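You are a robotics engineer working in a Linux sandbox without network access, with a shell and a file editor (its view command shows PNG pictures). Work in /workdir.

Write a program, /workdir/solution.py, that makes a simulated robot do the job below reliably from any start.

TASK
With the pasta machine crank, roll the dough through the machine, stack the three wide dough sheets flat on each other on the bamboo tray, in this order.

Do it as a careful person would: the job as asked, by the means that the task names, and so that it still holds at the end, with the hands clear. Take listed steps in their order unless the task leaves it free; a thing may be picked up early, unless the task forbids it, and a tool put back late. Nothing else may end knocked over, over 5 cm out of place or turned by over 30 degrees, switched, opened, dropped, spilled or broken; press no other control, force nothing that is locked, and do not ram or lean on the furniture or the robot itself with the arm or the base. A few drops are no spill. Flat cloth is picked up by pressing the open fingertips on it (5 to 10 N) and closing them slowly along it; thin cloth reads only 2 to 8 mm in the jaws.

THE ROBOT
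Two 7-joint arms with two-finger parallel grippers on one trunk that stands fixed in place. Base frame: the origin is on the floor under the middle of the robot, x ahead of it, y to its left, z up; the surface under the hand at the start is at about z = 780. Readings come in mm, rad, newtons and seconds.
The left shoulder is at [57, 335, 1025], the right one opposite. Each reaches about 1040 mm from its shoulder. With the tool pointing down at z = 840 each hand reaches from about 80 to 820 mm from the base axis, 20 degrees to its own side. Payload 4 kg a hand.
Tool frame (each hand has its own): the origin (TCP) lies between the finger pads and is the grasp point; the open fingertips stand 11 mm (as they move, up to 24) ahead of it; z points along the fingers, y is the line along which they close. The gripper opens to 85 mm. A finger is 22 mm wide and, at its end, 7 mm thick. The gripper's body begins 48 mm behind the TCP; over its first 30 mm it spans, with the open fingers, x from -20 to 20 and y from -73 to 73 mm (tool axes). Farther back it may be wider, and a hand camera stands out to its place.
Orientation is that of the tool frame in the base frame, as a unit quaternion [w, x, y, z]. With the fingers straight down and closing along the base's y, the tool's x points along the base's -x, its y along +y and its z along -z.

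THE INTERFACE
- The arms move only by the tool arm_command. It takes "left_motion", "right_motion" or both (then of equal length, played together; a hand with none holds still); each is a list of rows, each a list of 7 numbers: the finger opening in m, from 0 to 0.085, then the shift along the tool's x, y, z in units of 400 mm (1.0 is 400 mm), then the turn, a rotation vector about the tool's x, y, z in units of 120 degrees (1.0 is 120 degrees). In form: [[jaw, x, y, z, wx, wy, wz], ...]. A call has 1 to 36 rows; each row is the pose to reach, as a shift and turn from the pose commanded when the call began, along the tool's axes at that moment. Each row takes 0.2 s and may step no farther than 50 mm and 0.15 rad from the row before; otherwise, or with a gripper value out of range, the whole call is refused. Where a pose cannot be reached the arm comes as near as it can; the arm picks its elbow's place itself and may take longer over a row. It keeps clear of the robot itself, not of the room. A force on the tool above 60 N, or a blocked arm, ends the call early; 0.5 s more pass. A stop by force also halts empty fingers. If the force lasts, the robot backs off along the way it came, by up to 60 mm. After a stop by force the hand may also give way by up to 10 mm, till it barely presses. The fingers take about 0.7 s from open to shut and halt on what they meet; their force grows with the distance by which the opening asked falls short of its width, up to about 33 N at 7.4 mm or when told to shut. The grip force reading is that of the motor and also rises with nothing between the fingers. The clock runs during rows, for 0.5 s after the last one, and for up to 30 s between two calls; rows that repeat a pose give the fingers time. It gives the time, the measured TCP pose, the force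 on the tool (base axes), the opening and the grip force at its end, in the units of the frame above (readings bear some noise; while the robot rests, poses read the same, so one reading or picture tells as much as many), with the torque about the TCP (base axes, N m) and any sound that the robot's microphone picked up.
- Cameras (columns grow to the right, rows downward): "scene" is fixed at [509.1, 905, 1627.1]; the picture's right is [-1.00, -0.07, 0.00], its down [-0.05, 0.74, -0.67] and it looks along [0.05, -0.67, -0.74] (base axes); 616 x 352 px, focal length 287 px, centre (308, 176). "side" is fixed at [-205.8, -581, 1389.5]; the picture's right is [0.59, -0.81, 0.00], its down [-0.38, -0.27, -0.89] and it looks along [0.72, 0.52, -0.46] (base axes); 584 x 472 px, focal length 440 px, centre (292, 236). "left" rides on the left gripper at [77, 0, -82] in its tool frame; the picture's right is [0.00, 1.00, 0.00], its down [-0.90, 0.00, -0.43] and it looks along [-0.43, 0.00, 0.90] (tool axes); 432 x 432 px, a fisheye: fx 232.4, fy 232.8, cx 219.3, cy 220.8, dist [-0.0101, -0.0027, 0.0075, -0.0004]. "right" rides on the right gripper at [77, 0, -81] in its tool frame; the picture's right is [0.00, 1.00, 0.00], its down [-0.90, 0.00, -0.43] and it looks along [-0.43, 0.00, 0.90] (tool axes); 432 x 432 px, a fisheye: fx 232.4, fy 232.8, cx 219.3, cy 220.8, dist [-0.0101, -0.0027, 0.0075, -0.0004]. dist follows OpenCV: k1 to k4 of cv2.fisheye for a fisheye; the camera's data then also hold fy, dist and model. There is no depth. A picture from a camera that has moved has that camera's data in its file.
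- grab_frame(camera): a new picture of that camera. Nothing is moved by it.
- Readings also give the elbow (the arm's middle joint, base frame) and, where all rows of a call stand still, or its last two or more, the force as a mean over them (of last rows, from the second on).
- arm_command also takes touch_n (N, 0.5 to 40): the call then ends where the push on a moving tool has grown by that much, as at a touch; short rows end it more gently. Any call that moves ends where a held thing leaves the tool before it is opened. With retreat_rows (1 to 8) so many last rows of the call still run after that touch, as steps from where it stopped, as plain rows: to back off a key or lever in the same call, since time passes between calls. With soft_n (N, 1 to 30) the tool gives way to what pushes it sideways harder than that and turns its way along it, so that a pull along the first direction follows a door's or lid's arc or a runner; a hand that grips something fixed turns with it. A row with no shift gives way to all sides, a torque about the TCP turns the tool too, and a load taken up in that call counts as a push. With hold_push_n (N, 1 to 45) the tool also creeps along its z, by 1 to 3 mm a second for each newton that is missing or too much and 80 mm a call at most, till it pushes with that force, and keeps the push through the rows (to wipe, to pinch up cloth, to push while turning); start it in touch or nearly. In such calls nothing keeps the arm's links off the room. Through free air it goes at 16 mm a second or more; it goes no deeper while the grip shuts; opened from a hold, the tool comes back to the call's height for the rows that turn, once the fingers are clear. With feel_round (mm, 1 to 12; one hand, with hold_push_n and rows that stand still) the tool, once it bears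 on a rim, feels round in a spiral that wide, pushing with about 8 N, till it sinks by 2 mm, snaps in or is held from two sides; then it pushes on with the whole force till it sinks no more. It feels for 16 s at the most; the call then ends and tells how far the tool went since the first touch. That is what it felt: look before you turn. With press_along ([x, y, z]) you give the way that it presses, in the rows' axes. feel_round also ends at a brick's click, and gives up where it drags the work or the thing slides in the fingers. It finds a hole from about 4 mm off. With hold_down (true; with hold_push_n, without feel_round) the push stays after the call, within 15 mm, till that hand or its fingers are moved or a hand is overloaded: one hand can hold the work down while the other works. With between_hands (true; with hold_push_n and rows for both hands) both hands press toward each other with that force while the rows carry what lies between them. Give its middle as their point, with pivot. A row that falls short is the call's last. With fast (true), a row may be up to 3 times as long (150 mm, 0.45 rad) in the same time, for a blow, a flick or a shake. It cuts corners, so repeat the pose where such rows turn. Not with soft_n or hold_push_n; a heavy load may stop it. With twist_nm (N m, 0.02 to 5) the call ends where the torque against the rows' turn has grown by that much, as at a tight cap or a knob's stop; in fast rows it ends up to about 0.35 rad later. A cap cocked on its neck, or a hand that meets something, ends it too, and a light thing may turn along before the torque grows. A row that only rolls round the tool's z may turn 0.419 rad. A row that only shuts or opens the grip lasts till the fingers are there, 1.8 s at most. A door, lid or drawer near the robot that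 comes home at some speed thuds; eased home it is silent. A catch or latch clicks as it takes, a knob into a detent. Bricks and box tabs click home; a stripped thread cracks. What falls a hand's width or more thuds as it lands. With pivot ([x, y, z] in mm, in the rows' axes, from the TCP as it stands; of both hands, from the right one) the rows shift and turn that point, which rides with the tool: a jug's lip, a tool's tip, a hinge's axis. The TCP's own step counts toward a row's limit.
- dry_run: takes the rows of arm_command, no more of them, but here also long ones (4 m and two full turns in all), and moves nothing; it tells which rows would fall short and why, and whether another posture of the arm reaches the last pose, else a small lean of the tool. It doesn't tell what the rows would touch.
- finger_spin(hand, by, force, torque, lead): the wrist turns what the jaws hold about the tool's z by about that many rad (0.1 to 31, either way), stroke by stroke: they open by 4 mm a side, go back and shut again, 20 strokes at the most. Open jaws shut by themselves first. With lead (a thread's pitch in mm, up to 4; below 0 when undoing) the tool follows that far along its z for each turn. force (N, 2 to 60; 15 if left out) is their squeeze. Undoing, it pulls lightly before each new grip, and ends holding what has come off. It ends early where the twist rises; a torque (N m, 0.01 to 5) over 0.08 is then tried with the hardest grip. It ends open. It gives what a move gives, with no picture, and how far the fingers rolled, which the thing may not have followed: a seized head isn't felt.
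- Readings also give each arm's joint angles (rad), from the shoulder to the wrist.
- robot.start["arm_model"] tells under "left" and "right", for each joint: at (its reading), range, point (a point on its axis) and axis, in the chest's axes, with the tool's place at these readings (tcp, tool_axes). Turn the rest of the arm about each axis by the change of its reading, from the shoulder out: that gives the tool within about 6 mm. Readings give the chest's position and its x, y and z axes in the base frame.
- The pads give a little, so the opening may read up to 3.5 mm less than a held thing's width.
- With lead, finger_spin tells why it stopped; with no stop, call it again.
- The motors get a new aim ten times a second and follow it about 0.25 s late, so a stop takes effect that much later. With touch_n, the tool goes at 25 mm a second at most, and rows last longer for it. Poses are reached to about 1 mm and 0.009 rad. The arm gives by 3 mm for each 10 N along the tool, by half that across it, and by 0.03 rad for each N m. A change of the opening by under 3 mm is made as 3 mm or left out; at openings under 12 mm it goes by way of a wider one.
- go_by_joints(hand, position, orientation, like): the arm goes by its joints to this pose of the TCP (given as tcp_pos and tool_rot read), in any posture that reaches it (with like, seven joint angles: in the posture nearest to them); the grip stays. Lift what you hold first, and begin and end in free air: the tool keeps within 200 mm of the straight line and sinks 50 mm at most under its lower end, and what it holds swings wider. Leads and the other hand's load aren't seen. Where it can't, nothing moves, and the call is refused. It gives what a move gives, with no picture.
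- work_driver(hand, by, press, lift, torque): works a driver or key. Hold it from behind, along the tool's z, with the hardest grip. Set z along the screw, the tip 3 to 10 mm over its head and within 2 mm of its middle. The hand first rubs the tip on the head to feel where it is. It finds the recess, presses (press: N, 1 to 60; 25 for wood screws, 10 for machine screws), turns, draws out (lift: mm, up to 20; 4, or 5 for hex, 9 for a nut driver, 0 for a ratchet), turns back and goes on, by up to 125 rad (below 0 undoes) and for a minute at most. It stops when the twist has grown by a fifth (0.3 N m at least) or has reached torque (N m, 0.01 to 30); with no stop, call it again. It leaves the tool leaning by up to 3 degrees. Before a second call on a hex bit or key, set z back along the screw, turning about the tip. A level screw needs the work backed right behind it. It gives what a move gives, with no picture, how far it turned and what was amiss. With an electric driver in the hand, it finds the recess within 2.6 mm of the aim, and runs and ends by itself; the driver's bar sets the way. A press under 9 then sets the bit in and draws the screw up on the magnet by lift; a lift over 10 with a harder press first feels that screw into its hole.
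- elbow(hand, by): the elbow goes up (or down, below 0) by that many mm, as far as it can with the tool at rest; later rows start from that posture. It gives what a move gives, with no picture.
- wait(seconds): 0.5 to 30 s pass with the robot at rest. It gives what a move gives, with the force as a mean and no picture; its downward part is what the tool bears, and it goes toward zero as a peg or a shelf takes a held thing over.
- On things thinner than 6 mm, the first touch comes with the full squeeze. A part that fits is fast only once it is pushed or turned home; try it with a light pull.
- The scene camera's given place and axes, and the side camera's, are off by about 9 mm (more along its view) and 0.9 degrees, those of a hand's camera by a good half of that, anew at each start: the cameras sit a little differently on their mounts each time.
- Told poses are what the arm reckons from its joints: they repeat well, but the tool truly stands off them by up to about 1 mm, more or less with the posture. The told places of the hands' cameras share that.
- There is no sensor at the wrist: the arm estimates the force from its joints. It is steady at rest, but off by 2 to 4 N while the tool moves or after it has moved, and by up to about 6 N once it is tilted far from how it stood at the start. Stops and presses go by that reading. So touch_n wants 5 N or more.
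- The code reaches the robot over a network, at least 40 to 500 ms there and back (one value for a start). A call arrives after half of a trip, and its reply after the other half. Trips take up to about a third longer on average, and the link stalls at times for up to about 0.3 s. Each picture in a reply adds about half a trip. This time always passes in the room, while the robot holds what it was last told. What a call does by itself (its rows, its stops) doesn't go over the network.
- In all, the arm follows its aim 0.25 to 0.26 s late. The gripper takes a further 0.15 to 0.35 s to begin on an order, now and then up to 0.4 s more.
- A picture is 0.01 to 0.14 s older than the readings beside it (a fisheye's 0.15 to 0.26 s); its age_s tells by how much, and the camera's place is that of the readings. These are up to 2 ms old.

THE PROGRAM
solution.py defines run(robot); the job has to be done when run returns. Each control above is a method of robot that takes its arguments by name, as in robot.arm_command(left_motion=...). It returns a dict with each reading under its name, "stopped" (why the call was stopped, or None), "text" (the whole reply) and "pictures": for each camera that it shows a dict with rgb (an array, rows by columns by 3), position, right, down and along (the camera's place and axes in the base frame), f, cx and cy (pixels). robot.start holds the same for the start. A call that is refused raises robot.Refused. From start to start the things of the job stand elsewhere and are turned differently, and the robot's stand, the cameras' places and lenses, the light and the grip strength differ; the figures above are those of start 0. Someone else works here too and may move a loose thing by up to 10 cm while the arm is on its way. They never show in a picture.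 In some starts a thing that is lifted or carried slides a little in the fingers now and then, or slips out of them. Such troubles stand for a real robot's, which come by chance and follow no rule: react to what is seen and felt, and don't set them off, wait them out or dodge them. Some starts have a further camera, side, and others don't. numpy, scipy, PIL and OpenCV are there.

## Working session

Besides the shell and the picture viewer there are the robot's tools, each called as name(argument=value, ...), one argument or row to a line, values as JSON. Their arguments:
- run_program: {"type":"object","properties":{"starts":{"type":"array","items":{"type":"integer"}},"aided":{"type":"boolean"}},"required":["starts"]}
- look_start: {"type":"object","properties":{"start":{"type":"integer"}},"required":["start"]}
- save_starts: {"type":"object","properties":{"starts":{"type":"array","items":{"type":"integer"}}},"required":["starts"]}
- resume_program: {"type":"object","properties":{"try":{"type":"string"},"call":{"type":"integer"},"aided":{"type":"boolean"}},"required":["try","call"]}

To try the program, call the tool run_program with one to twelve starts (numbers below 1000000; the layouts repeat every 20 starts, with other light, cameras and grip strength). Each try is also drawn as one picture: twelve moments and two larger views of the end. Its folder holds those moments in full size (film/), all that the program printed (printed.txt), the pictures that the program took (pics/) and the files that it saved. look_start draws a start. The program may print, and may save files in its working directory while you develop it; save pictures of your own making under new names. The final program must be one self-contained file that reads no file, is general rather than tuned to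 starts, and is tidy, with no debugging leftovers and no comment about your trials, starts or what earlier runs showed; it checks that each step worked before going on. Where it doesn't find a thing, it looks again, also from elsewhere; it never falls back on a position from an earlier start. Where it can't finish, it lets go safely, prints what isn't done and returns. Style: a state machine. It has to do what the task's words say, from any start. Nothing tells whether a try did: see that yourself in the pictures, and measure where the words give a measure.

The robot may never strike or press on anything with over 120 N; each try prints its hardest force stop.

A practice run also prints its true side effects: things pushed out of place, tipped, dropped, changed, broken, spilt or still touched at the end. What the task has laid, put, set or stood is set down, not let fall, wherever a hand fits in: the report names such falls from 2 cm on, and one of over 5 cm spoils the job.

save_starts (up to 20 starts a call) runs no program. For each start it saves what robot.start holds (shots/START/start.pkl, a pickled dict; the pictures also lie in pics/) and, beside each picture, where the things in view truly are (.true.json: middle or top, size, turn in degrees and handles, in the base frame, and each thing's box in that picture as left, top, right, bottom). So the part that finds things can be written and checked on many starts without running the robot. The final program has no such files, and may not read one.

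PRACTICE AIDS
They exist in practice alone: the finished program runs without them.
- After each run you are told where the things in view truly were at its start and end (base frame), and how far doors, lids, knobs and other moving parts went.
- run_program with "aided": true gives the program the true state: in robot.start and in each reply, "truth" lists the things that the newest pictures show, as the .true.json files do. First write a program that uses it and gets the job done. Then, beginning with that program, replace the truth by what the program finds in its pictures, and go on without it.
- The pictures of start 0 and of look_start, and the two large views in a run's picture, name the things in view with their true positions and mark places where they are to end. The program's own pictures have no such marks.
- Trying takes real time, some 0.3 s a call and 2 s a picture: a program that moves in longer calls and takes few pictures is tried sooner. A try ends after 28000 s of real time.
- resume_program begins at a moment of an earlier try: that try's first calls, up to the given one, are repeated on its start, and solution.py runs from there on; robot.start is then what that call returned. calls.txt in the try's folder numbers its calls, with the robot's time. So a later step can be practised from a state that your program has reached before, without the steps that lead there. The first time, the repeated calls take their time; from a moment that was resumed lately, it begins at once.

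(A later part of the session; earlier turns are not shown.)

```bash
cd /workdir && cat dev/main.py
```

```text
"""Crank the dough through the pasta machine, then stack the three wide sheets on the bamboo tray.

The right hand turns the crank and carries each sheet by a fold pinched up near one end. The left
hand watches the tray and pats the folds flat. Lengths are in mm, angles in degrees, forces in N.
"""
from collections import Counter, namedtuple
from itertools import chain, product

import cv2
import numpy as np
from scipy import ndimage
from scipy.optimize import least_squares
from scipy.spatial.transform import Rotation

X, Y, Z = np.eye(3)
CAMERA_IN = np.diag([-1.0, 1.0, -1.0])   # fingers down, hand camera on the robot's side
CAMERA_OUT = np.diag([1.0, -1.0, -1.0])  # fingers down, hand camera on the far side

# Robot
WRIST_REACH = 724     # shoulder to wrist, with the elbow still a little bent
HAND_LENGTH = 334     # wrist to fingertips
TIP_REACH = 1042      # farthest level distance of the fingertips from the shoulder
WIDE_OPEN = 85

# Table and tray
TABLE = 780
TRAY_FLOOR = TABLE + 10
CLEAR = TABLE + 180   # empty fingertips pass over everything on the table
CRUISE = TABLE + 295  # so does a hanging sheet

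# Pasta machine
CRANK_RADIUS = 83
SHAFT_HEIGHT = TABLE + 100
FEED = np.array([195, -29, 21])     # from the middle of the handle's circle: along the shaft, forward, up
OUTLET = np.array([199, 75, -95])
STROKE = 30
MOST_TURNS = 5

# Sheets
SHEET_COUNT = 3
THICKNESS = 2.5
WHOLE_LENGTH = 178    # a sheet that looks shorter is partly hidden
PINCH_INSET = 42      # from the sheet's end to the middle of the open fingers
PINCH_SPAN = 58
PINCH_SHIFT = 16      # the fingers move inward while closing, so the short end is drawn in, not the body
GAPS = [5.8, 5.0, 4.3, 3.7, 3.7]               # openings that are tried on a fold, one after the other
THIN_GAPS = [3.4, 3.4, 3.2, 3.2, 3.0, 3.0, 2.7, 2.7]
REGRIP_SHIFTS = [9, -18, 9, 0]                 # along the fold, to dough that has not been squeezed yet
STAGGER = 13          # each fold lies this much farther along the stack, so that the folds don't pile up
PEEL = [(0, 15), (6, 30), (18, 50), (40, 80)]  # (along, up): lifts the fold without pulling on the sheet
RISE = [(-7, 33), (8, 55), (35, 87)]           # takes the open fingers off the fold and goes on in the same manner

Pose = namedtuple('Pose', 'tcp axes jaw')
Outline = namedtuple('Outline', 'centre axis length width area')
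Sheet = namedtuple('Sheet', 'head tail axis')  # it is held near its head; the axis points to its tail
Tray = namedtuple('Tray', 'corner axes')       # the floor's near right corner, and the two edges from there


class Trouble(Exception):
    """The job cannot go on."""


# ---------------------------------------------------------------------------------------- geometry

def unit(vector):
    return vector / np.linalg.norm(vector)


def level(vector):
    return vector * [1, 1, 0]


def at_height(point, z):
    return np.array([point[0], point[1], z])


def apart(a, b):
    return np.linalg.norm(level(a - b), axis=-1)


def turn(axis, degrees):
    return Rotation.from_rotvec(unit(axis) * np.radians(degrees)).as_matrix()


def yaw_of(direction):
    """The turn about the vertical that takes the base's y to this direction."""
    return np.degrees(np.arctan2(-direction[0], direction[1]))


def angle_between(a, b):
    return Rotation.from_matrix(a.T @ b).magnitude()


def tips_ahead(jaw):
    """How far the fingertips stand ahead of the TCP; they swing forward as they close."""
    return np.sqrt(57.5 ** 2 - (jaw / 2 - 5.5) ** 2) - 33


def by_tips(tips, axes, jaw):
    return Pose(tips - axes[:, 2] * tips_ahead(jaw), axes, jaw)


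def line(start, end, step):
    """Rows from one pose to another."""
    twist = Rotation.from_matrix(start.axes.T @ end.axes).as_rotvec()
    count = int(max(np.linalg.norm(end.tcp - start.tcp) / step, np.linalg.norm(twist) / 0.13)) + 1
    return [Pose(start.tcp + part * (end.tcp - start.tcp),
                 start.axes @ Rotation.from_rotvec(part * twist).as_matrix(),
                 start.jaw + part * (end.jaw - start.jaw)) for part in np.arange(1, count + 1) / count]


# -------------------------------------------------------------------------------------------- arms

class Kinematics:
    """The arm's model, used to choose a posture."""

    def __init__(self, start, side):
        model = start['arm_model'][side]
        chest, origin = np.array(start['chest axes']).T, np.array(start['chest position'])
        self.home = np.array(model['at'])
        self.low, self.high = np.array(model['range']).T
        self.points = np.array(model['point']) @ chest.T + origin
        self.hinges = np.array(model['axis']) @ chest.T
        self.tcp = chest @ model['tcp'] + origin
        self.axes = chest @ np.array(model['tool_axes']).T

    def forward(self, angles):
        """The TCP, the tool's axes and the elbow."""
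        turns = Rotation.from_rotvec(self.hinges * (angles - self.home)[:, None]).as_matrix()
        axes, shift, joints = np.eye(3), np.zeros(3), []
        for joint_turn, point in zip(turns, self.points):
            joints.append(axes @ point + shift)
            shift = shift + axes @ (point - joint_turn @ point)
            axes = axes @ joint_turn
        return axes @ self.tcp + shift, axes @ self.axes, joints[3]

    def posture(self, pose, seed, elbow_y=None):
        """Joint angles for the pose, near the six angles of the seed; the wrist rolls as it must."""
        def misfit(angles):
            tcp, axes, elbow = self.forward(angles)
            return np.r_[tcp - pose.tcp, 300 * Rotation.from_matrix(axes @ pose.axes.T).as_rotvec(),
                         0.3 * (angles[:6] - seed), 0 if elbow_y is None else 0.03 * (elbow[1] - elbow_y)]

        fits = [least_squares(misfit, [*seed, roll], bounds=(self.low + 0.1, self.high - 0.1), max_nfev=60)
                for roll in (-2.2, 0, 2.2)]
        return min(fits, key=lambda fit: fit.cost).x


class Arm:
    def __init__(self, robot, side):
        self.robot, self.side = robot, side
        self.shoulder = np.array([60, 330 if side == 'left' else -330, 1025.0])
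        self.kinematics = Kinematics(robot.start, side)
        self.camera_offset = np.zeros(3)  # how far the camera sits off its given place, in tool axes
        self.reply = robot.start
        self.aim = self.measured

    @property
    def measured(self):
        w, x, y, z = self.reply[f'{self.side}_tool_rot']
        return Pose(np.array(self.reply[f'{self.side}_tcp_pos'], float), Rotation.from_quat([x, y, z, w]).as_matrix(),
                    min(self.reply[f'{self.side}_grip_width'], WIDE_OPEN))

    @property
    def tips(self):
        tcp, axes, jaw = self.measured
        return tcp + axes[:, 2] * tips_ahead(jaw)

    @property
    def squeeze(self):
        return self.reply[f'{self.side}_grasp_force']

    @property
    def arrived(self):
        tcp, axes, _ = self.measured
        return np.linalg.norm(tcp - self.aim.tcp) < 5 and angle_between(axes, self.aim.axes) < 0.1

    @property
    def lost_load(self):
        return 'left the tool' in (self.reply['stopped'] or '')

    def look(self):
        picture = dict(self.robot.grab_frame(camera=self.side)['pictures'][self.side])
        picture['position'] = picture['position'] + self.aim.axes @ self.camera_offset
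        return picture

    def tilt_for(self, tips, reach=WRIST_REACH):
        """How far from the vertical the fingers must point outward to get there."""
        offset = tips - self.shoulder
        span = np.linalg.norm(offset, axis=-1)
        slack = np.arccos(np.clip((span ** 2 + HAND_LENGTH ** 2 - reach ** 2) / (2 * HAND_LENGTH * span), -1, 1))
        return np.degrees(np.maximum(0, np.arccos(-offset[..., 2] / span) - slack))

    def over(self, tips, jaw, yaw=0.0, tilt=None):
        """The pose with the fingertips there, pointing as nearly down as the reach allows."""
        tilt = self.tilt_for(tips) if tilt is None else tilt
        return by_tips(tips, turn(np.cross(tips - self.shoulder, Z), tilt) @ turn(Z, yaw) @ CAMERA_OUT, jaw)

    def play(self, poses, **options):
        """Goes through the poses, one a row. Tells whether it came to the end."""
        for first in range(0, len(poses), 36):
            part, (tcp, axes, _) = poses[first:first + 36], self.aim
            rows = [np.r_[np.clip(pose.jaw, 0, WIDE_OPEN) / 1000, axes.T @ (pose.tcp - tcp) / 400,
                          Rotation.from_matrix(axes.T @ pose.axes).as_rotvec() / np.radians(120)].tolist()
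                    for pose in part]
            self.reply = self.robot.arm_command(**{f'{self.side}_motion': rows}, **options)
            self.aim = part[-1]
            cut_short = bool(self.reply['stopped']) or ('out of reach' in self.reply['text'] and not self.arrived)
            if cut_short or 'hold_push_n' in options:
                self.aim = self.measured._replace(jaw=self.aim.jaw)
            if cut_short:
                return False
        return True

    def attempt(self, *poses, step=35, **options):
        """Goes in straight lines from pose to pose. Tells whether it came to the end."""
        return self.play([row for start, end in zip((self.aim,) + poses, poses) for row in line(start, end, step)],
                         **options)

    def move(self, *poses, step=35):
        if not self.attempt(*poses, step=step):
            raise Trouble(f"the {self.side} arm was held up ({self.reply['stopped'] or 'out of reach'})")

    def jaws(self, opening):
        self.play([self.aim._replace(jaw=opening)])

    def swing(self, pose, elbow_y=None):
        """Goes to the pose by its joints, with the elbow up, or leaning inward to elbow_y."""
        if elbow_y is None:
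            offset = pose.tcp - self.shoulder
            seed = [np.arctan2(offset[1], offset[0]) * self.kinematics.hinges[0, 2], 0.5, 0, 1.3, 0, 1.3]
        else:
            seed = [0.4, 0.5, 1.1, 1.4, -0.4, 1.5]
        x, y, z, w = Rotation.from_matrix(pose.axes).as_quat().tolist()
        self.reply = self.robot.go_by_joints(hand=self.side, position=pose.tcp.tolist(), orientation=[w, x, y, z],
                                             like=self.kinematics.posture(pose, seed, elbow_y).tolist())
        if self.reply['stopped']:
            self.aim = self.measured
            raise Trouble(f"the {self.side} arm was held up ({self.reply['stopped']})")
        self.aim = pose._replace(jaw=self.aim.jaw)

    def glide(self, yaw, stations, fast=False):
        """Moves without jerks through stations of (fingertips, yaw, mm a row), beginning at the given yaw."""
        knots = np.array([[*self.tips, yaw]] + [[*tips, station_yaw] for tips, station_yaw, _ in stations])
        lengths = np.linalg.norm(np.diff(knots[:, :3], axis=0), axis=1)
        times = np.r_[0, np.cumsum(lengths / [speed for _, _, speed in stations])]
        step_limit, turn_limit, tilt_rate = (147, 0.435, 11.5) if fast else (49, 0.145, 5.7)
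        while True:
            fine = np.arange(-2.9, times[-1] + 3.9, 0.1)
            path = np.array([np.interp(fine, times, column) for column in knots.T]).T
            path = ndimage.gaussian_filter1d(path, 13, axis=0, mode='nearest')[10::10]
            path[-1] = knots[-1]
            rows = np.arange(len(path))
            tilts = (self.tilt_for(path[:, :3]) - tilt_rate * abs(rows[:, None] - rows)).max(axis=1)
            poses = [self.over(point[:3], self.aim.jaw, point[3], tilt) for point, tilt in zip(path, tilts)]
            if all(np.linalg.norm(a.tcp - b.tcp) < step_limit and angle_between(a.axes, b.axes) < turn_limit
                   for a, b in zip(poses, poses[1:])):
                return self.play(line(self.aim, poses[0], 35) + poses[1:], **({'fast': True} if fast else {}))
            times *= 1.05


# ------------------------------------------------------------------------------------------ vision

def project(picture, points):
    """The column and row at which points of the base frame appear."""
    local = (points - picture['position']) @ np.array([picture['right'], picture['down'], picture['along']]).T
    if picture.get('model') == 'fisheye':
        radius = np.hypot(local[..., 0], local[..., 1]) + 1e-9
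        angle = np.arctan2(radius, local[..., 2])
        scale = angle * np.polyval([*picture['dist'][::-1], 1], angle ** 2) / radius
    else:
        scale = 1 / np.maximum(local[..., 2], 1)
    return np.stack([picture['cx'] + picture['f'] * scale * local[..., 0],
                     picture['cy'] + picture.get('fy', picture['f']) * scale * local[..., 1]], axis=-1)


class Plan:
    """A picture redrawn as seen from above, on a level square about a point."""

    def __init__(self, picture, centre, half, cell=1.0):
        steps = np.arange(-half, half, cell)
        self.cell = cell
        self.points = centre + steps[:, None, None] * X + steps[None, :, None] * Y
        pixels = project(picture, self.points).astype(np.float32)
        self.rgb = cv2.remap(np.asarray(picture['rgb'], np.float32), pixels, None, cv2.INTER_LINEAR)

    def colours(self, blur=1.0):
        return np.moveaxis(cv2.GaussianBlur(self.rgb, (0, 0), blur / self.cell), -1, 0)

    def morph(self, image, operation, size):
        width = int(size / self.cell) // 2 * 2 + 1
        disc = cv2.getStructuringElement(cv2.MORPH_ELLIPSE, (width, width))
        return cv2.morphologyEx(image.astype(np.uint8), operation, disc)

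    def patches(self, mask, least_area):
        """The points of each connected patch, largest first."""
        count, labels, stats, _ = cv2.connectedComponentsWithStats(mask.astype(np.uint8))
        found = [self.points[labels == label] for label in range(1, count)
                 if stats[label, cv2.CC_STAT_AREA] * self.cell ** 2 >= least_area]
        return sorted(found, key=len, reverse=True)

    def outline(self, patch):
        """The rectangle that has the patch's moments."""
        spread, axes = np.linalg.eigh(np.cov(patch[:, :2].T))
        width, length = np.sqrt(12 * np.maximum(spread, 0))
        return Outline(patch.mean(axis=0), np.r_[axes[:, 1], 0], length, width, len(patch) * self.cell ** 2)


def orange_things(plan):
    """Bright orange patches, together with their shaded sides and highlights."""
    red, green, blue = plan.colours()
    yellowish = (green - blue > 25) & (blue < 0.4 * red) & (red > 0.85 * green)
    bright = yellowish & (red > 125) & (green < 0.8 * red)
    mask = yellowish & plan.morph(bright, cv2.MORPH_DILATE, 15)
    patches = plan.patches(plan.morph(plan.morph(mask, cv2.MORPH_CLOSE, 11), cv2.MORPH_OPEN, 9), 400)
    return [shape for shape in map(plan.outline, patches) if shape.area < 8000]


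def find_handle(picture, near):
    rods = [shape for shape in orange_things(Plan(picture, near, 170)) if shape.length > 1.6 * shape.width]
    return min(rods, key=lambda shape: apart(shape.centre, near), default=None)


def triangulate(sightings):
    """From sightings of (camera place, tool axes, a point on the ray): the thing's place and the camera's offset."""
< truncated lines 327-643 >
        if self.stacked:
            change = axes @ former.axes.T
            self.spot, self.way = corner + change @ (self.spot - former.corner), change @ self.way
        else:
            inset = np.clip(TIP_REACH - 190 - apart(corner, self.right.shoulder), 85, 120)
            self.spot = corner + inset * axes @ unit(X + Y)
            self.way = unit(level(self.spot - self.right.shoulder))
        if apart(self.spot, self.right.shoulder) > TIP_REACH - 100:
            raise Trouble('the tray is too far away to lay a sheet flat on it')
        return self.find_sheet

    def sheet_leads(self):
        """Places from which to look for sheets: around the likeliest one, then between the machine and the tray."""
        likely = (self.sheet.head + self.sheet.tail) / 2 if self.sheet else np.array([680, self.hub[1] + 220, TABLE])
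        for shift in (30 * Y, 120 * Y, 60 * X - 40 * Y):
            yield likely + shift
        for x in (680, 500):
            for y in np.arange(self.hub[1] + 220, self.tray.corner[1], 180):
                yield np.array([x, y, TABLE])

    def table_about(self, near):
        """A view of the table that leaves out the machine, the rolled dough and the tray."""
        plan = Plan(self.right.look(), at_height(near, TABLE + THICKNESS), 260)
        plan.rgb[((plan.points - self.hub) @ self.machine[:, 1] < OUTLET[1])
                 | (apart(plan.points, self.hub + self.machine @ OUTLET) < 70)
                 | ((plan.points - self.tray.corner) @ self.tray.axes > -45).all(axis=-1)] = 0
        return plan

    def close_view(self):
        """The table as seen from straight above the end of the sheet that is pinched."""
        arm, (head, tail, axis) = self.right, self.sheet
        pose = arm.over(head + 50 * axis - 40 * np.cross(axis, Z) + 120 * Z, WIDE_OPEN, yaw_of(axis))
        arm.move(pose, pose)
        return self.table_about((head + tail) / 2)

    def find_sheet(self):
        """Takes the nearest sheet. Glare may hide part of one, so it looks from other places while any is missing."""
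        arm, sheets = self.right, []
        for views, near in enumerate(self.sheet_leads(), 1):
            pose = arm.over(at_height(near, CLEAR), WIDE_OPEN)
            if angle_between(arm.aim.axes, pose.axes) > 2:
                arm.swing(arm.over(at_height(near, CLEAR + 70), WIDE_OPEN))
            arm.move(pose, pose)
            sheets = max(sheets, find_sheets(self.table_about(near), self.way), key=lambda found: length_of(*found))
            whole = sum(length_of(sheet) > WHOLE_LENGTH for sheet in sheets)
            if whole >= SHEET_COUNT - self.stacked or (sheets and views >= 3):
                self.sheet = min(sheets, key=lambda sheet: apart(sheet.tail, arm.shoulder))
                return self.confirm_sheet
        raise Trouble('no further sheet was found')

    def confirm_sheet(self):
        """A last look, which may show more of the sheet, or that someone has moved it."""
        plan = self.close_view()
        for seen in find_sheets(plan, self.sheet.axis):
            if apart(seen.head, self.sheet.head) < 25 and length_of(seen) > length_of(self.sheet) + 10:
                self.sheet = seen
        head, _, axis = self.sheet
        if dough_cover(plan, head + 8 * axis, axis, 100) > 0.9 and dough_cover(plan, head - 28 * axis, axis, 20) < 0.3:
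            self.fold, self.regrips = head + (PINCH_INSET + PINCH_SHIFT) * axis, 0
            return self.pinch
        return self.again(self.find_sheet, 'a sheet was not where it had been seen')

    def at_fold(self, jaw, height, along=0.0):
        """The pose with the lowest corner of the fingertips that high above the table."""
        arm, axis = self.right, self.sheet.axis
        axes = arm.over(self.fold, jaw, yaw_of(axis), arm.tilt_for(self.fold + 8 * Z, WRIST_REACH + 7)).axes
        return by_tips(self.fold + along * axis + (height + abs(axes[2, :2]) @ [11, 7]) * Z, axes, jaw)

    def pinch(self):
        """Presses the open fingertips on the sheet and closes them slowly, so that a fold rises between them."""
        arm, axis = self.right, self.sheet.axis

        def fingers(jaw, height):
            return self.at_fold(jaw, height, -PINCH_SHIFT * (jaw - 8) / (PINCH_SPAN - 8))

        hover = arm.over(self.fold - PINCH_SHIFT * axis + 45 * Z, PINCH_SPAN, yaw_of(axis))
        arm.move(hover, hover)
        arm.move(fingers(PINCH_SPAN, 7), step=20)
        arm.attempt(fingers(PINCH_SPAN, -6), step=2, touch_n=5)
        height = arm.measured.tcp[2] - fingers(PINCH_SPAN, 0).tcp[2]
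        arm.play([fingers(jaw, height) for jaw in np.linspace(PINCH_SPAN, 8, 16)[1:]],
                 hold_push_n=6, press_along=(-arm.aim.axes[2]).tolist())
        arm.play([fingers(8, 3.5)] * 2)
        return self.watch_tray

    def watch_from_aside(self):
        axes = turn(self.way, -20) @ turn(Z, yaw_of(self.way) + 90) @ CAMERA_OUT
        pose = by_tips(self.on_stack(-20, 150, 210), axes, WIDE_OPEN)
        self.left.move(pose, pose)

    def watch_tray(self):
        """Makes sure that nobody has moved the tray. Then the left hand stands aside and watches the stack."""
        if not unchanged(self.tray_view, self.left.look(), self.on_stack(70, 0)):
            self.choose_spot()
        self.watch_from_aside()
        self.tray_view = self.left.look()
        return self.grip

    def grip(self):
        """Tightens no more than it must, as a hard grip makes the dough cling to the fingers. From then on it
        asks for just under the opening reached, so that the fingers stay as they are."""
        arm = self.right
        for gap in GAPS + THIN_GAPS * (self.regrips > 2):
            arm.jaws(gap + 6.5)
            arm.jaws(gap)
            if arm.squeeze > 1.2 and arm.measured.jaw < 5.3:
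                arm.play([arm.aim._replace(jaw=max(arm.measured.jaw - 0.6, THICKNESS))] * 4)
                if 0.9 < arm.squeeze < 8 and arm.measured.jaw > THICKNESS - 0.6:
                    return self.lift
        return self.regrip

    def lift(self):
        arm, axis, yaw = self.right, self.sheet.axis, yaw_of(self.sheet.axis)
        peel = [(self.fold + along * axis + up * Z, yaw, 18) for along, up in PEEL]
        if arm.glide(yaw, peel) and self.holds_sheet():
            return self.carry
        arm.glide(yaw, [station for station in peel[:0:-1] if station[0][2] < arm.tips[2]]
                  + [(self.fold + 3 * axis + 24 * Z, yaw, 18)])
        return self.regrip

    def holds_sheet(self):
        """The force on so soft a thing is close to the reading's noise, so a low reading is taken again."""
        readings = [self.right.squeeze]
        while np.mean(readings) < 0.9 and len(readings) < 3:
            self.right.play([self.right.aim])
            readings.append(self.right.squeeze)
        return np.mean(readings) > 0.6

    def dough_at_fingers(self):
        """Whether the left hand's camera sees dough hanging from the right hand, over the tray."""
        return lifted_area(self.tray_view, self.left.look(), self.right.tips) > 100

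    def regrip(self):
        """Lets go of the fold and takes it again; starts over if that is no use or the sheet has shifted."""
        arm, axis = self.right, self.sheet.axis
        arm.jaws(34)
        arm.move(arm.over(self.fold + 70 * Z, 34, yaw_of(axis)), step=15)
        if self.regrips == len(REGRIP_SHIFTS) or dough_cover(self.close_view(), self.fold + 15 * axis, axis, 80) < 0.85:
            return self.again(self.find_sheet, 'a sheet could not be picked up')
        self.fold = self.fold + REGRIP_SHIFTS[self.regrips] * np.cross(Z, axis)
        self.regrips += 1
        hover = arm.over(self.fold + 70 * Z, 34, yaw_of(axis))
        arm.move(hover, hover, hover, self.at_fold(34, 25), step=20)
        arm.attempt(self.at_fold(34, 3.5), step=4, touch_n=5)
        arm.play([arm.aim._replace(jaw=jaw) for jaw in np.linspace(34, 12, 7)])
        return self.watch_tray

    def carry(self):
        """Peels the sheet off, carries it hanging and lets its tail trail onto the stack, all in one go:
        dough stretches for as long as it hangs."""
        arm, axis = self.right, self.sheet.axis
        first, last = yaw_of(axis), yaw_of(self.way)
        hang = apart(self.sheet.tail, self.fold) + 4
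        farthest = min(TIP_REACH - apart(self.on_stack(0, 0), arm.shoulder), hang + 45)
        airborne = self.fold + (hang - 42) * axis + hang * Z
        arrival = self.on_stack(farthest, hang + 30)
        course = unit(level(arrival - airborne))
        stations = [(airborne, first, 42),
                    (at_height(airborne + 125 * course, CRUISE), 0.7 * first + 0.3 * last, 70),
                    (at_height(arrival - 270 * course, CRUISE), 0.2 * first + 0.8 * last, 70),
                    (arrival, last, 56),
                    (self.on_stack(farthest - 10, hang + 18), last, 12),
                    (self.on_stack(hang - 55, hang - 25), last, 22),
                    (self.on_stack(*PEEL[-1]), last, 18)]
        if arm.glide(first, stations, fast=True):
            self.delivered = arm.squeeze > 0.6 or self.dough_at_fingers()
            return self.lay
        if not arm.lost_load:
            raise Trouble('the right arm was held up while it carried a sheet')
        arm.jaws(WIDE_OPEN)
        arm.move(arm.over(at_height(arm.tips, max(arm.tips[2], CLEAR)), WIDE_OPEN, first))
        return self.again(self.find_sheet, 'a sheet slipped out on the way')

    def on_stack(self, along, up, across=0.0):
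        """A place reckoned from where the fold of the sheet in work is to lie."""
        return (self.spot + (along + self.stacked * STAGGER) * self.way + across * np.cross(Z, self.way)
                + (up + self.stacked * THICKNESS) * Z)

    def lay(self):
        """The more the hand is tilted, the farther it draws back first, so that the short end is not tucked under."""
        arm, yaw = self.right, yaw_of(self.way)
        extra = 0.45 * arm.tilt_for(self.spot)
        room = 2 * self.stacked + 0.25 * extra
        curve = [(18 - 0.3 * extra, 52, 16), (5 - 0.9 * extra, 33 + room / 2, 16), (1 - extra, 25 + room, 5),
                 (-1 - 0.45 * extra, 16 + room, 5), (-2, 9 + room, 5)]
        arm.glide(yaw, [(self.on_stack(along, up), yaw, speed) for along, up, speed in curve])
        arm.jaws(20)
        return self.withdraw

    def withdraw(self):
        """Rises in an arc over the sheet and checks that no dough comes along."""
        arm, yaw = self.right, yaw_of(self.way)
        arm.move(*(arm.over(self.on_stack(along, up), 20, yaw) for along, up in RISE), step=12)
        if self.dough_at_fingers():
            return self.again(self.strip_fingers, 'a sheet clings to the fingers')
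        back = arm.shoulder + 520 * self.way
        arm.move(arm.over(self.on_stack(-40, 140), 40, yaw), arm.over(at_height(back, CLEAR + 40), WIDE_OPEN, yaw),
                 arm.over(at_height(self.fold - 60 * X, CLEAR), WIDE_OPEN))
        return self.flatten if self.delivered else self.again(self.find_sheet, 'a sheet slipped out on the way')

    def strip_fingers(self):
        """Sets the dough down again. The left fingers hold it on both sides of the right ones, which pull out."""
        left, right, yaw = self.left, self.right, yaw_of(self.way)
        right.move(*(right.over(self.on_stack(along, up), 14, yaw) for along, up in RISE[::-1]),
                   right.over(self.on_stack(-9, 11 + 2 * self.stacked), 14, yaw, 34), step=12)
        axes = turn(np.cross(Z, self.way), 28) @ turn(Z, yaw + 90) @ CAMERA_OUT
        far, near, close, down = (by_tips(self.on_stack(-15, 8 + self.stacked) - back * axes[:, 2], axes, 29)
                                  for back in (130, 55, 25, 0))
        left.move(far, near)
        left.move(close, step=8)
        left.attempt(down, step=3, touch_n=5)
        right.move(right.aim._replace(tcp=right.aim.tcp - 44 * right.aim.axes[:, 2]), step=45)
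        left.move(near, far, step=15)
        self.stripped.add(self.stacked)
        self.watch_from_aside()
        return self.withdraw

    def flatten(self):
        """The left fingertips, turned across the sheet, pat the fold down from its ends to its middle.
        A sheet that had to be stripped off the fingers is patted all the way to its end."""
        arm, yaw = self.left, yaw_of(self.way) + 90
        crest, low = -3 - 0.2 * self.right.tilt_for(self.spot), 4.5 + self.stacked
        places = np.linspace(crest, -22 - self.stacked * STAGGER, 3) if self.stacked in self.stripped else [crest]
        arm.move(arm.over(self.on_stack(crest, 120), 50, yaw), arm.over(self.on_stack(crest, 40), 50, yaw))
        for jaw, along in product((50, 14), places):
            raised, down = (arm.over(self.on_stack(along, up), jaw, yaw) for up in (34, low))
            arm.move(raised, raised, raised, down, down, raised, step=6)
        return self.check_stack

    def check_stack(self):
        arm = self.left
        pose = arm.over(self.on_stack(60, 130, 15), WIDE_OPEN, yaw_of(self.way))
        arm.move(arm.aim._replace(tcp=arm.aim.tcp + 30 * Z), pose, pose)
        self.tray_view = arm.look()
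        length, width = measure_stack(self.tray_view, self.on_stack(0, THICKNESS), self.way)
        self.stacked += 1
        if not (130 < length < 250 and width < 85):
            self.faults.append(f'sheet {self.stacked} does not lie flat and in line on the stack')
        return self.find_sheet if self.stacked < SHEET_COUNT else self.stand_clear

    # Ending

    def stand_clear(self):
        self.left.move(self.left.over(at_height(self.spot + [-100, 150, 0], CRUISE), WIDE_OPEN))

    def let_go(self):
        """Sets down whatever is held, opens the fingers and raises both hands."""
        for arm in (self.right, self.left):
            try:
                if arm.measured.jaw < 8:
                    fall = max(0, arm.tips[2] - TRAY_FLOOR - 10)
                    arm.attempt(arm.aim._replace(tcp=arm.aim.tcp - fall * Z), step=5, touch_n=5)
                arm.jaws(max(arm.measured.jaw, 40))
                rise = max(0, CLEAR + 60 - arm.tips[2])
                arm.attempt(arm.aim._replace(tcp=arm.aim.tcp + rise * Z), step=15)
            except self.robot.Refused as refusal:
                self.faults.append(str(refusal))

    def report(self):
        if not self.rolled:
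            self.faults.append('the dough was not seen to come through the machine')
        if self.stacked < SHEET_COUNT:
            self.faults.append(f'only {self.stacked} of {SHEET_COUNT} sheets are stacked')
        if self.faults:
            print('Not done: ' + '; '.join(self.faults))
        else:
            print('The dough is rolled and the sheets are stacked.')
        for layer in sorted(self.stripped):
            print(f'Sheet {layer + 1} clung to the fingers; its held end may be creased.')


def run(robot):
    Job(robot).run()
```

```bash
cd /workdir; ls; ls dev; ls runs 2>/dev/null | tail -20
```

```text
dev
pics
runs
shots
solution.py
start0
a.png
b.png
c.png
cam.py
d.png
e1.py
e10.py
e11.py
e12.py
e13.py
e14.py
e15.py
e16.py
e17.py
e18.py
e19.py
e2.py
e20.py
e21.py
e22.py
e3.py
e4.py
e5.py
e6.py
e7.py
e8.py
e9.py
ed.py
ends.py
fin.py
hard.py
inject.py
k1.py
l.sh
lib.py
lint.py
m.py
m_right.png
m_scene.png
main.py
main_v1.py
main_v2.py
main_v3.py
mont.py
mont2.py
p.sh
res.py
res2.py
s.sh
seq.py
skip.py
summ.py
t_col.py
t_handle.py
t_lift.py
t_piece.py
t_rolled.py
t_sheets.py
t_stack.py
tail.py
v.py
wrap.py
z.py
041_start137
041_start138
041_start139
041_start145
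041_start149
042_start135
043_start145
044_start135
045_start160
045_start161
045_start162
045_start163
045_start164
045_start165
045_start166
045_start167
045_start168
045_start169
045_start172
045_start175
```

```bash
cd /workdir && sed -n 325,645p dev/main.py
```

```text
    """From sightings of (camera place, tool axes, a point on the ray): the thing's place and the camera's offset."""
    terms, targets = [], []
    for place, axes, point in sightings:
        ray = unit(point - place)
        across = np.eye(3) - np.outer(ray, ray)
        terms.append(np.hstack([across, -across @ axes[:, :2]]))
        targets.append(across @ place)
    answer = np.linalg.lstsq(np.vstack(terms), np.concatenate(targets), rcond=None)[0]
    return answer[:3], np.r_[answer[3:], 0]


def dough_on_table(plan):
    """Dough is warmer in colour than the mat, its glare and the flour, both in light and in shade."""
    red, green, blue = plan.colours()
    warmth = (red - blue) / (red + blue + 20)
    even = plan.morph(green, cv2.MORPH_GRADIENT, 5) < 12
    pale = plan.morph(even & (green > 120) & (red > 0.8 * green) & (red < 1.28 * green), cv2.MORPH_ERODE, 13) > 0
    sample = np.sort(warmth[pale & (warmth < 0.36)])[-int(2500 / plan.cell ** 2):]
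    if not len(sample):
        return np.zeros_like(pale)
    least = max(np.median(sample) - 0.07, np.median(sample) / 4, 0.008)
    return (warmth > least) & (red < 1.3 * green) & (red > 0.45 * green) & (green > 55)


def dough_cover(plan, start, axis, length):
    """The share of a narrow strip of the table that dough covers."""
    offsets = plan.points - (start + length / 2 * axis)
    strip = (abs(offsets @ axis) < length / 2) & (abs(offsets @ np.cross(Z, axis)) < 18)
    return dough_on_table(plan)[strip].mean()


def dough_piece_at(picture, place):
    """Whether a small patch of one warm, pale colour lies there."""
    plan = Plan(picture, place, 110)
    red, green, blue = plan.colours(2)
    warmth = (red - blue) / (red + blue + 20)
    pale = (green > 90) & (red > 0.8 * green) & (red < 1.35 * green)
    sample = warmth[pale & (apart(plan.points, place) < 30)]
    if len(sample) < 600:
        return False
    patches = plan.patches(plan.morph(pale & (warmth > np.median(sample) - 0.07), cv2.MORPH_OPEN, 21), 1000)
    return any(apart(shape.centre, place) < 35 and shape.length < 105 for shape in map(plan.outline, patches))


def looks_like_sheet(plan, inside):
    """A sheet is pale and smooth and has sharp edges, unlike a shadow, a glare or a lump."""
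    colours = plan.colours()
    steps = np.max([plan.morph(colour, cv2.MORPH_GRADIENT, 7) for colour in colours], axis=0)
    rim, core = plan.morph(inside, cv2.MORPH_GRADIENT, 3) > 0, plan.morph(inside, cv2.MORPH_ERODE, 13) > 0
    return np.median(colours[1][inside]) > 130 and (steps[rim] > 25).mean() > 0.6 and (steps[core] < 14).mean() > 0.55


def as_sheet(plan, patch, toward):
    """The two ends of an oblong patch, with its tail pointing more or less that way."""
    shape = plan.outline(patch)
    axis, offsets = shape.axis * np.sign(shape.axis @ toward), patch - shape.centre
    spine = offsets[abs(offsets @ np.cross(Z, axis)) < 10] @ axis
    head, tail = (at_height(shape.centre + end * axis, TABLE) for end in (spine.min(), spine.max()))
    return Sheet(head, tail, axis)


def find_sheets(plan, toward):
    """The wide sheets that lie on the table, told apart by the dark grooves between them."""
    red = plan.colours()[0]
    mask = dough_on_table(plan)
    grooves, _ = ndimage.label(red < 0.88 * plan.morph(red, cv2.MORPH_CLOSE, 9), np.ones((3, 3)))
    for label, box in enumerate(ndimage.find_objects(grooves), 1):
        if max(grooves[box].shape) > 20:
            mask[box] &= grooves[box] != label
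    depth = ndimage.distance_transform_edt(mask)
    cores, count = ndimage.label(depth > 14)
    distance, nearest = ndimage.distance_transform_edt(cores == 0, return_indices=True)
    owner = np.where(mask & (distance < 21), cores[tuple(nearest)], 0)
    sheets = []
    for inside in (owner == label for label in range(1, count + 1)):
        shape = plan.outline(plan.points[inside])
        if (110 < shape.length < 250 and 38 < shape.width < 85 and shape.area > 0.8 * shape.length * shape.width
                and looks_like_sheet(plan, inside)):
            sheets.append(as_sheet(plan, plan.points[inside], toward))
    return sheets


def length_of(*sheets):
    return sum(apart(sheet.head, sheet.tail) for sheet in sheets)


def spot_tray(picture):
    """The middle of the largest stretch of light brown weave within reach."""
    plan = Plan(picture, np.array([600, 100, TRAY_FLOOR]), 900, 8.0)
    red, green, _ = plan.colours(8)
    weave = (red > 1.12 * green) & (green > 0.6 * red) & (abs(plan.points[..., 0] - 600) < 420)
    score = ndimage.uniform_filter(weave * green, int(280 / plan.cell))
    return plan.points.reshape(-1, 3)[score.argmax()] if score.max() > 35 else None


def find_tray(picture, near):
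    plan = Plan(picture, at_height(near, TRAY_FLOOR), 400, 2.0)
    red, green, _ = plan.colours(3)
    redness = (red - green) / (red + green + 20)
    lit = (apart(plan.points, near) < 130) & (redness > 0.03) & (red > 80)
    if lit.sum() < 1000:
        return None
    mask = plan.morph(redness > np.median(redness[lit]) - 0.065, cv2.MORPH_OPEN, 10)
    for patch in plan.patches(mask, 35000):
        _, sides, angle = cv2.minAreaRect(patch[:, :2].astype(np.float32))
        if apart(patch, near).min() < 60 and 220 < min(sides) and max(sides) < 470:
            axes = turn(Z, (angle + 45) % 90 - 45)
            return Tray(axes @ np.percentile(patch @ axes, 0.5, axis=0), axes)
    return None


def unchanged(before, after, centre):
    """Whether the fine pattern about a point is the same in two pictures."""
    plans = [Plan(picture, centre, 90) for picture in (before, after)]
    return np.corrcoef([(plan.colours(1.5)[0] - plan.colours(5)[0]).ravel() for plan in plans])[0, 1] > 0.75


def piles_on_tray(plan):
    """The wide patches of dough, which is paler than the weave around it and less red."""
    red, green, _ = plan.colours(1.5)
    redness = (red - green) / (red + green + 20)
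    weave = (redness > 0.09) & (red > 70)
    if not weave.any():
        return []
    dough = (redness < np.median(redness[weave]) - 0.06) & (green > 1.15 * np.median(green[weave]))
    return plan.patches(plan.morph(plan.morph(dough, cv2.MORPH_CLOSE, 5), cv2.MORPH_OPEN, 33), 3000)


def measure_stack(picture, head, axis):
    """The length of the pile that begins there and the width of its middle part."""
    middle = head + 75 * axis
    for pile in piles_on_tray(Plan(picture, middle, 160)):
        if apart(pile, middle).min() < 5:
            along, across = (pile - middle) @ axis, (pile - middle) @ np.cross(Z, axis)
            return np.ptp(along), np.ptp(across[abs(along) < 35])
    return 0, 0


def lifted_area(before, after, tips):
    """How much dough shows around the raised fingertips where there was only the tray before."""
    old, new = (Plan(picture, tips, 90) for picture in (before, after))
    red, green, blue = new.colours(1.5)
    backdrop = old.colours(1.5)[1] + 1
    exposure = np.median((green / backdrop)[backdrop >= np.median(backdrop)])
    pale = (np.minimum(red, green) > blue + 12) & (green > np.maximum(100, exposure * backdrop + 25))
    return int(new.morph(pale & (apart(new.points, tips) < 34), cv2.MORPH_OPEN, 5).sum())


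# ----------------------------------------------------------------------------------- state machine

class Job:
    """Each state is a method that returns the next state, or None at the end."""

    def __init__(self, robot):
        self.robot = robot
        self.left, self.right = Arm(robot, 'left'), Arm(robot, 'right')
        self.setbacks = Counter()
        self.faults = []
        self.hub = None         # the middle of the handle's circle
        self.machine = None     # its axes: along the shaft, forward, up
        self.spoke = None       # from the hub to the handle
        self.turns = 0
        self.rolled = False
        self.tray = None
        self.tray_view = None   # the left hand's latest picture of the tray
        self.spot = None        # where the held end of a sheet goes on the tray
        self.way = None         # from there along the stack
        self.sheet = None
        self.fold = None        # where the sheet in work has been pinched up
        self.regrips = 0
        self.delivered = False  # whether it was felt or seen in the hand over the tray
        self.stacked = 0
        self.stripped = set()   # the layers that clung to the fingers

    def run(self):
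        state = self.find_crank
        try:
            while state:
                state = state()
        except (Trouble, self.robot.Refused) as trouble:
            self.faults.append(str(trouble))
            self.let_go()
        self.report()

    def again(self, state, problem, limit=3):
        self.setbacks[problem, self.stacked] += 1
        if self.setbacks[problem, self.stacked] > limit:
            raise Trouble(problem)
        return state

    def room_views(self):
        for camera in ('scene', 'side'):
            if camera in self.robot.start['pictures']:
                yield self.robot.grab_frame(camera=camera)['pictures'][camera]

    # Rolling

    def handle_leads(self):
        """Places at which to look for the handle: orange things in any view, then along the table's front."""
        front = np.array([450, -200, SHAFT_HEIGHT - 30.0])
        for picture in chain([self.right.look()], self.room_views()):
            for shape in orange_things(Plan(picture, front, 550, 2.0)):
                if 200 < shape.centre[0] < 700:
                    yield shape.centre
        for y in (-200, 0, 200):
            yield front + y * Y

    def sight_handle(self, near):
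        """Views from two sides, with the hand turned two ways, give the handle and calibrate the hand's camera."""
        arm, pivot = self.right, at_height(near, SHAFT_HEIGHT - 30)
        above = (CRANK_RADIUS + 85) * Z
        try:
            arm.swing(Pose(pivot + above, CAMERA_IN, WIDE_OPEN), elbow_y=near[1] + 240)
        except self.robot.Refused:
            return None
        free_roll = -140 * np.sign(arm.reply['right_joint angles'][6])
        sightings, directions = [], []
        for lean, roll in ((-22, 0), (8, 0), (8, free_roll), (-22, free_roll)):
            pose = Pose(pivot + turn(X, lean) @ above, turn(X, lean) @ turn(Z, roll) @ CAMERA_IN, WIDE_OPEN)
            arm.attempt(pose, pose)
            picture = arm.look()
            rod = find_handle(picture, near)
            if rod is None:
                return None
            sightings.append((picture['position'], arm.aim.axes, rod.centre))
            directions.append(rod.axis * np.sign(rod.axis[0]))
        handle, offset = triangulate(sightings)
        if abs(handle[2] - SHAFT_HEIGHT) > CRANK_RADIUS + 15 or np.linalg.norm(offset) > 25:
            return None
        arm.camera_offset = arm.camera_offset + offset
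        return handle, unit(np.mean(directions, axis=0))

    def view_machine(self, hub):
        pose = Pose(hub + self.machine @ [170, 60, 150], self.machine @ CAMERA_IN, WIDE_OPEN)
        self.right.move(pose, pose)
        return self.right.look()

    def find_crank(self):
        for near in self.handle_leads():
            sighting = self.sight_handle(near)
            if sighting is None:
                continue
            handle, shaft = sighting
            if self.hub is None:
                self.machine = np.column_stack([shaft, np.cross(Z, shaft), Z])
                aside = np.sqrt(max(CRANK_RADIUS ** 2 - (handle[2] - SHAFT_HEIGHT) ** 2, 0))
                hubs = [at_height(handle + side * aside * self.machine[:, 1], SHAFT_HEIGHT) for side in (-1, 1)]
                self.hub = next((hub for hub in hubs
                                 if dough_piece_at(self.view_machine(hub), hub + self.machine @ FEED)), None)
            if self.hub is not None:
                shaft = self.machine[:, 0]
                self.spoke = CRANK_RADIUS * unit(handle - self.hub - (handle - self.hub) @ shaft * shaft)
                return self.turn_crank
        raise Trouble('the pasta machine with its dough was not found')

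    def turn_crank(self):
        """One whole turn. The hand rolls with the handle for a stroke, then opens a little and rolls back."""
        arm, shaft = self.right, self.machine[:, 0]
        upright = self.machine @ CAMERA_IN
        leaning = turn(shaft, -18) @ upright

        def on_handle(angle, jaw, roll=0.0, back=0.0):
            axes = turn(shaft, roll) @ leaning
            return Pose(self.hub + turn(shaft, angle + roll) @ self.spoke - back * axes[:, 2], axes, jaw)

        def above(pose):
            return Pose(at_height(pose.tcp, SHAFT_HEIGHT + 150), upright, pose.jaw)

        arm.swing(above(on_handle(0, 50)), elbow_y=self.hub[1] + 330)
        arm.move(on_handle(0, 50, back=70))
        turned = 0
        going = arm.attempt(on_handle(0, 44), step=15)
        while going and turned < 360:
            going = (arm.play([on_handle(turned, 12, roll) for roll in np.linspace(0, STROKE, 6)])
                     and 16 < arm.measured.jaw < 30)
            if going:
                outward = unit(arm.aim.tcp - self.hub)
                self.hub = self.hub + 0.6 * ((arm.measured.tcp - arm.aim.tcp) @ outward) * outward
                turned += STROKE
                going = arm.attempt(arm.aim._replace(jaw=34), on_handle(turned, 34))
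        arm.jaws(50)
        clear = arm.aim._replace(tcp=arm.aim.tcp - 60 * arm.aim.axes[:, 2])
        arm.move(clear, above(clear))
        if not going:
            return self.again(self.find_crank, 'the crank could not be turned')
        self.turns += 1
        return self.check_rolled

    def check_rolled(self):
        """The dough has left the feed and lies at the outlet; a second turn frees its tail from the rollers."""
        if self.turns >= 2:
            picture = self.view_machine(self.hub)
            waiting, out = (dough_piece_at(picture, self.hub + self.machine @ place) for place in (FEED, OUTLET))
            self.rolled = out and not waiting
        return self.choose_spot if self.rolled or self.turns == MOST_TURNS else self.turn_crank

    # Stacking

    def tray_leads(self):
        for picture in self.room_views():
            if (middle := spot_tray(picture)) is not None:
                yield middle
        for y in (450, 250, 650):
            yield np.array([650, y, TRAY_FLOOR])

    def sight_tray(self):
        for near in self.tray_leads():
            self.left.swing(self.left.over(at_height(near - [90, 45, 0], TABLE + 250), WIDE_OPEN))
            self.tray_view = self.left.look()
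            if tray := find_tray(self.tray_view, near):
                return tray
        raise Trouble('the bamboo tray was not found')

    def choose_spot(self):
        """The stack is to lie in the corner nearest to the right arm, pointing away from its shoulder.
        Once it is begun, it goes wherever the tray goes."""
        former = self.tray
        self.tray = corner, axes = self.sight_tray()
        if self.stacked:
            change = axes @ former.axes.T
            self.spot, self.way = corner + change @ (self.spot - former.corner), change @ self.way
```

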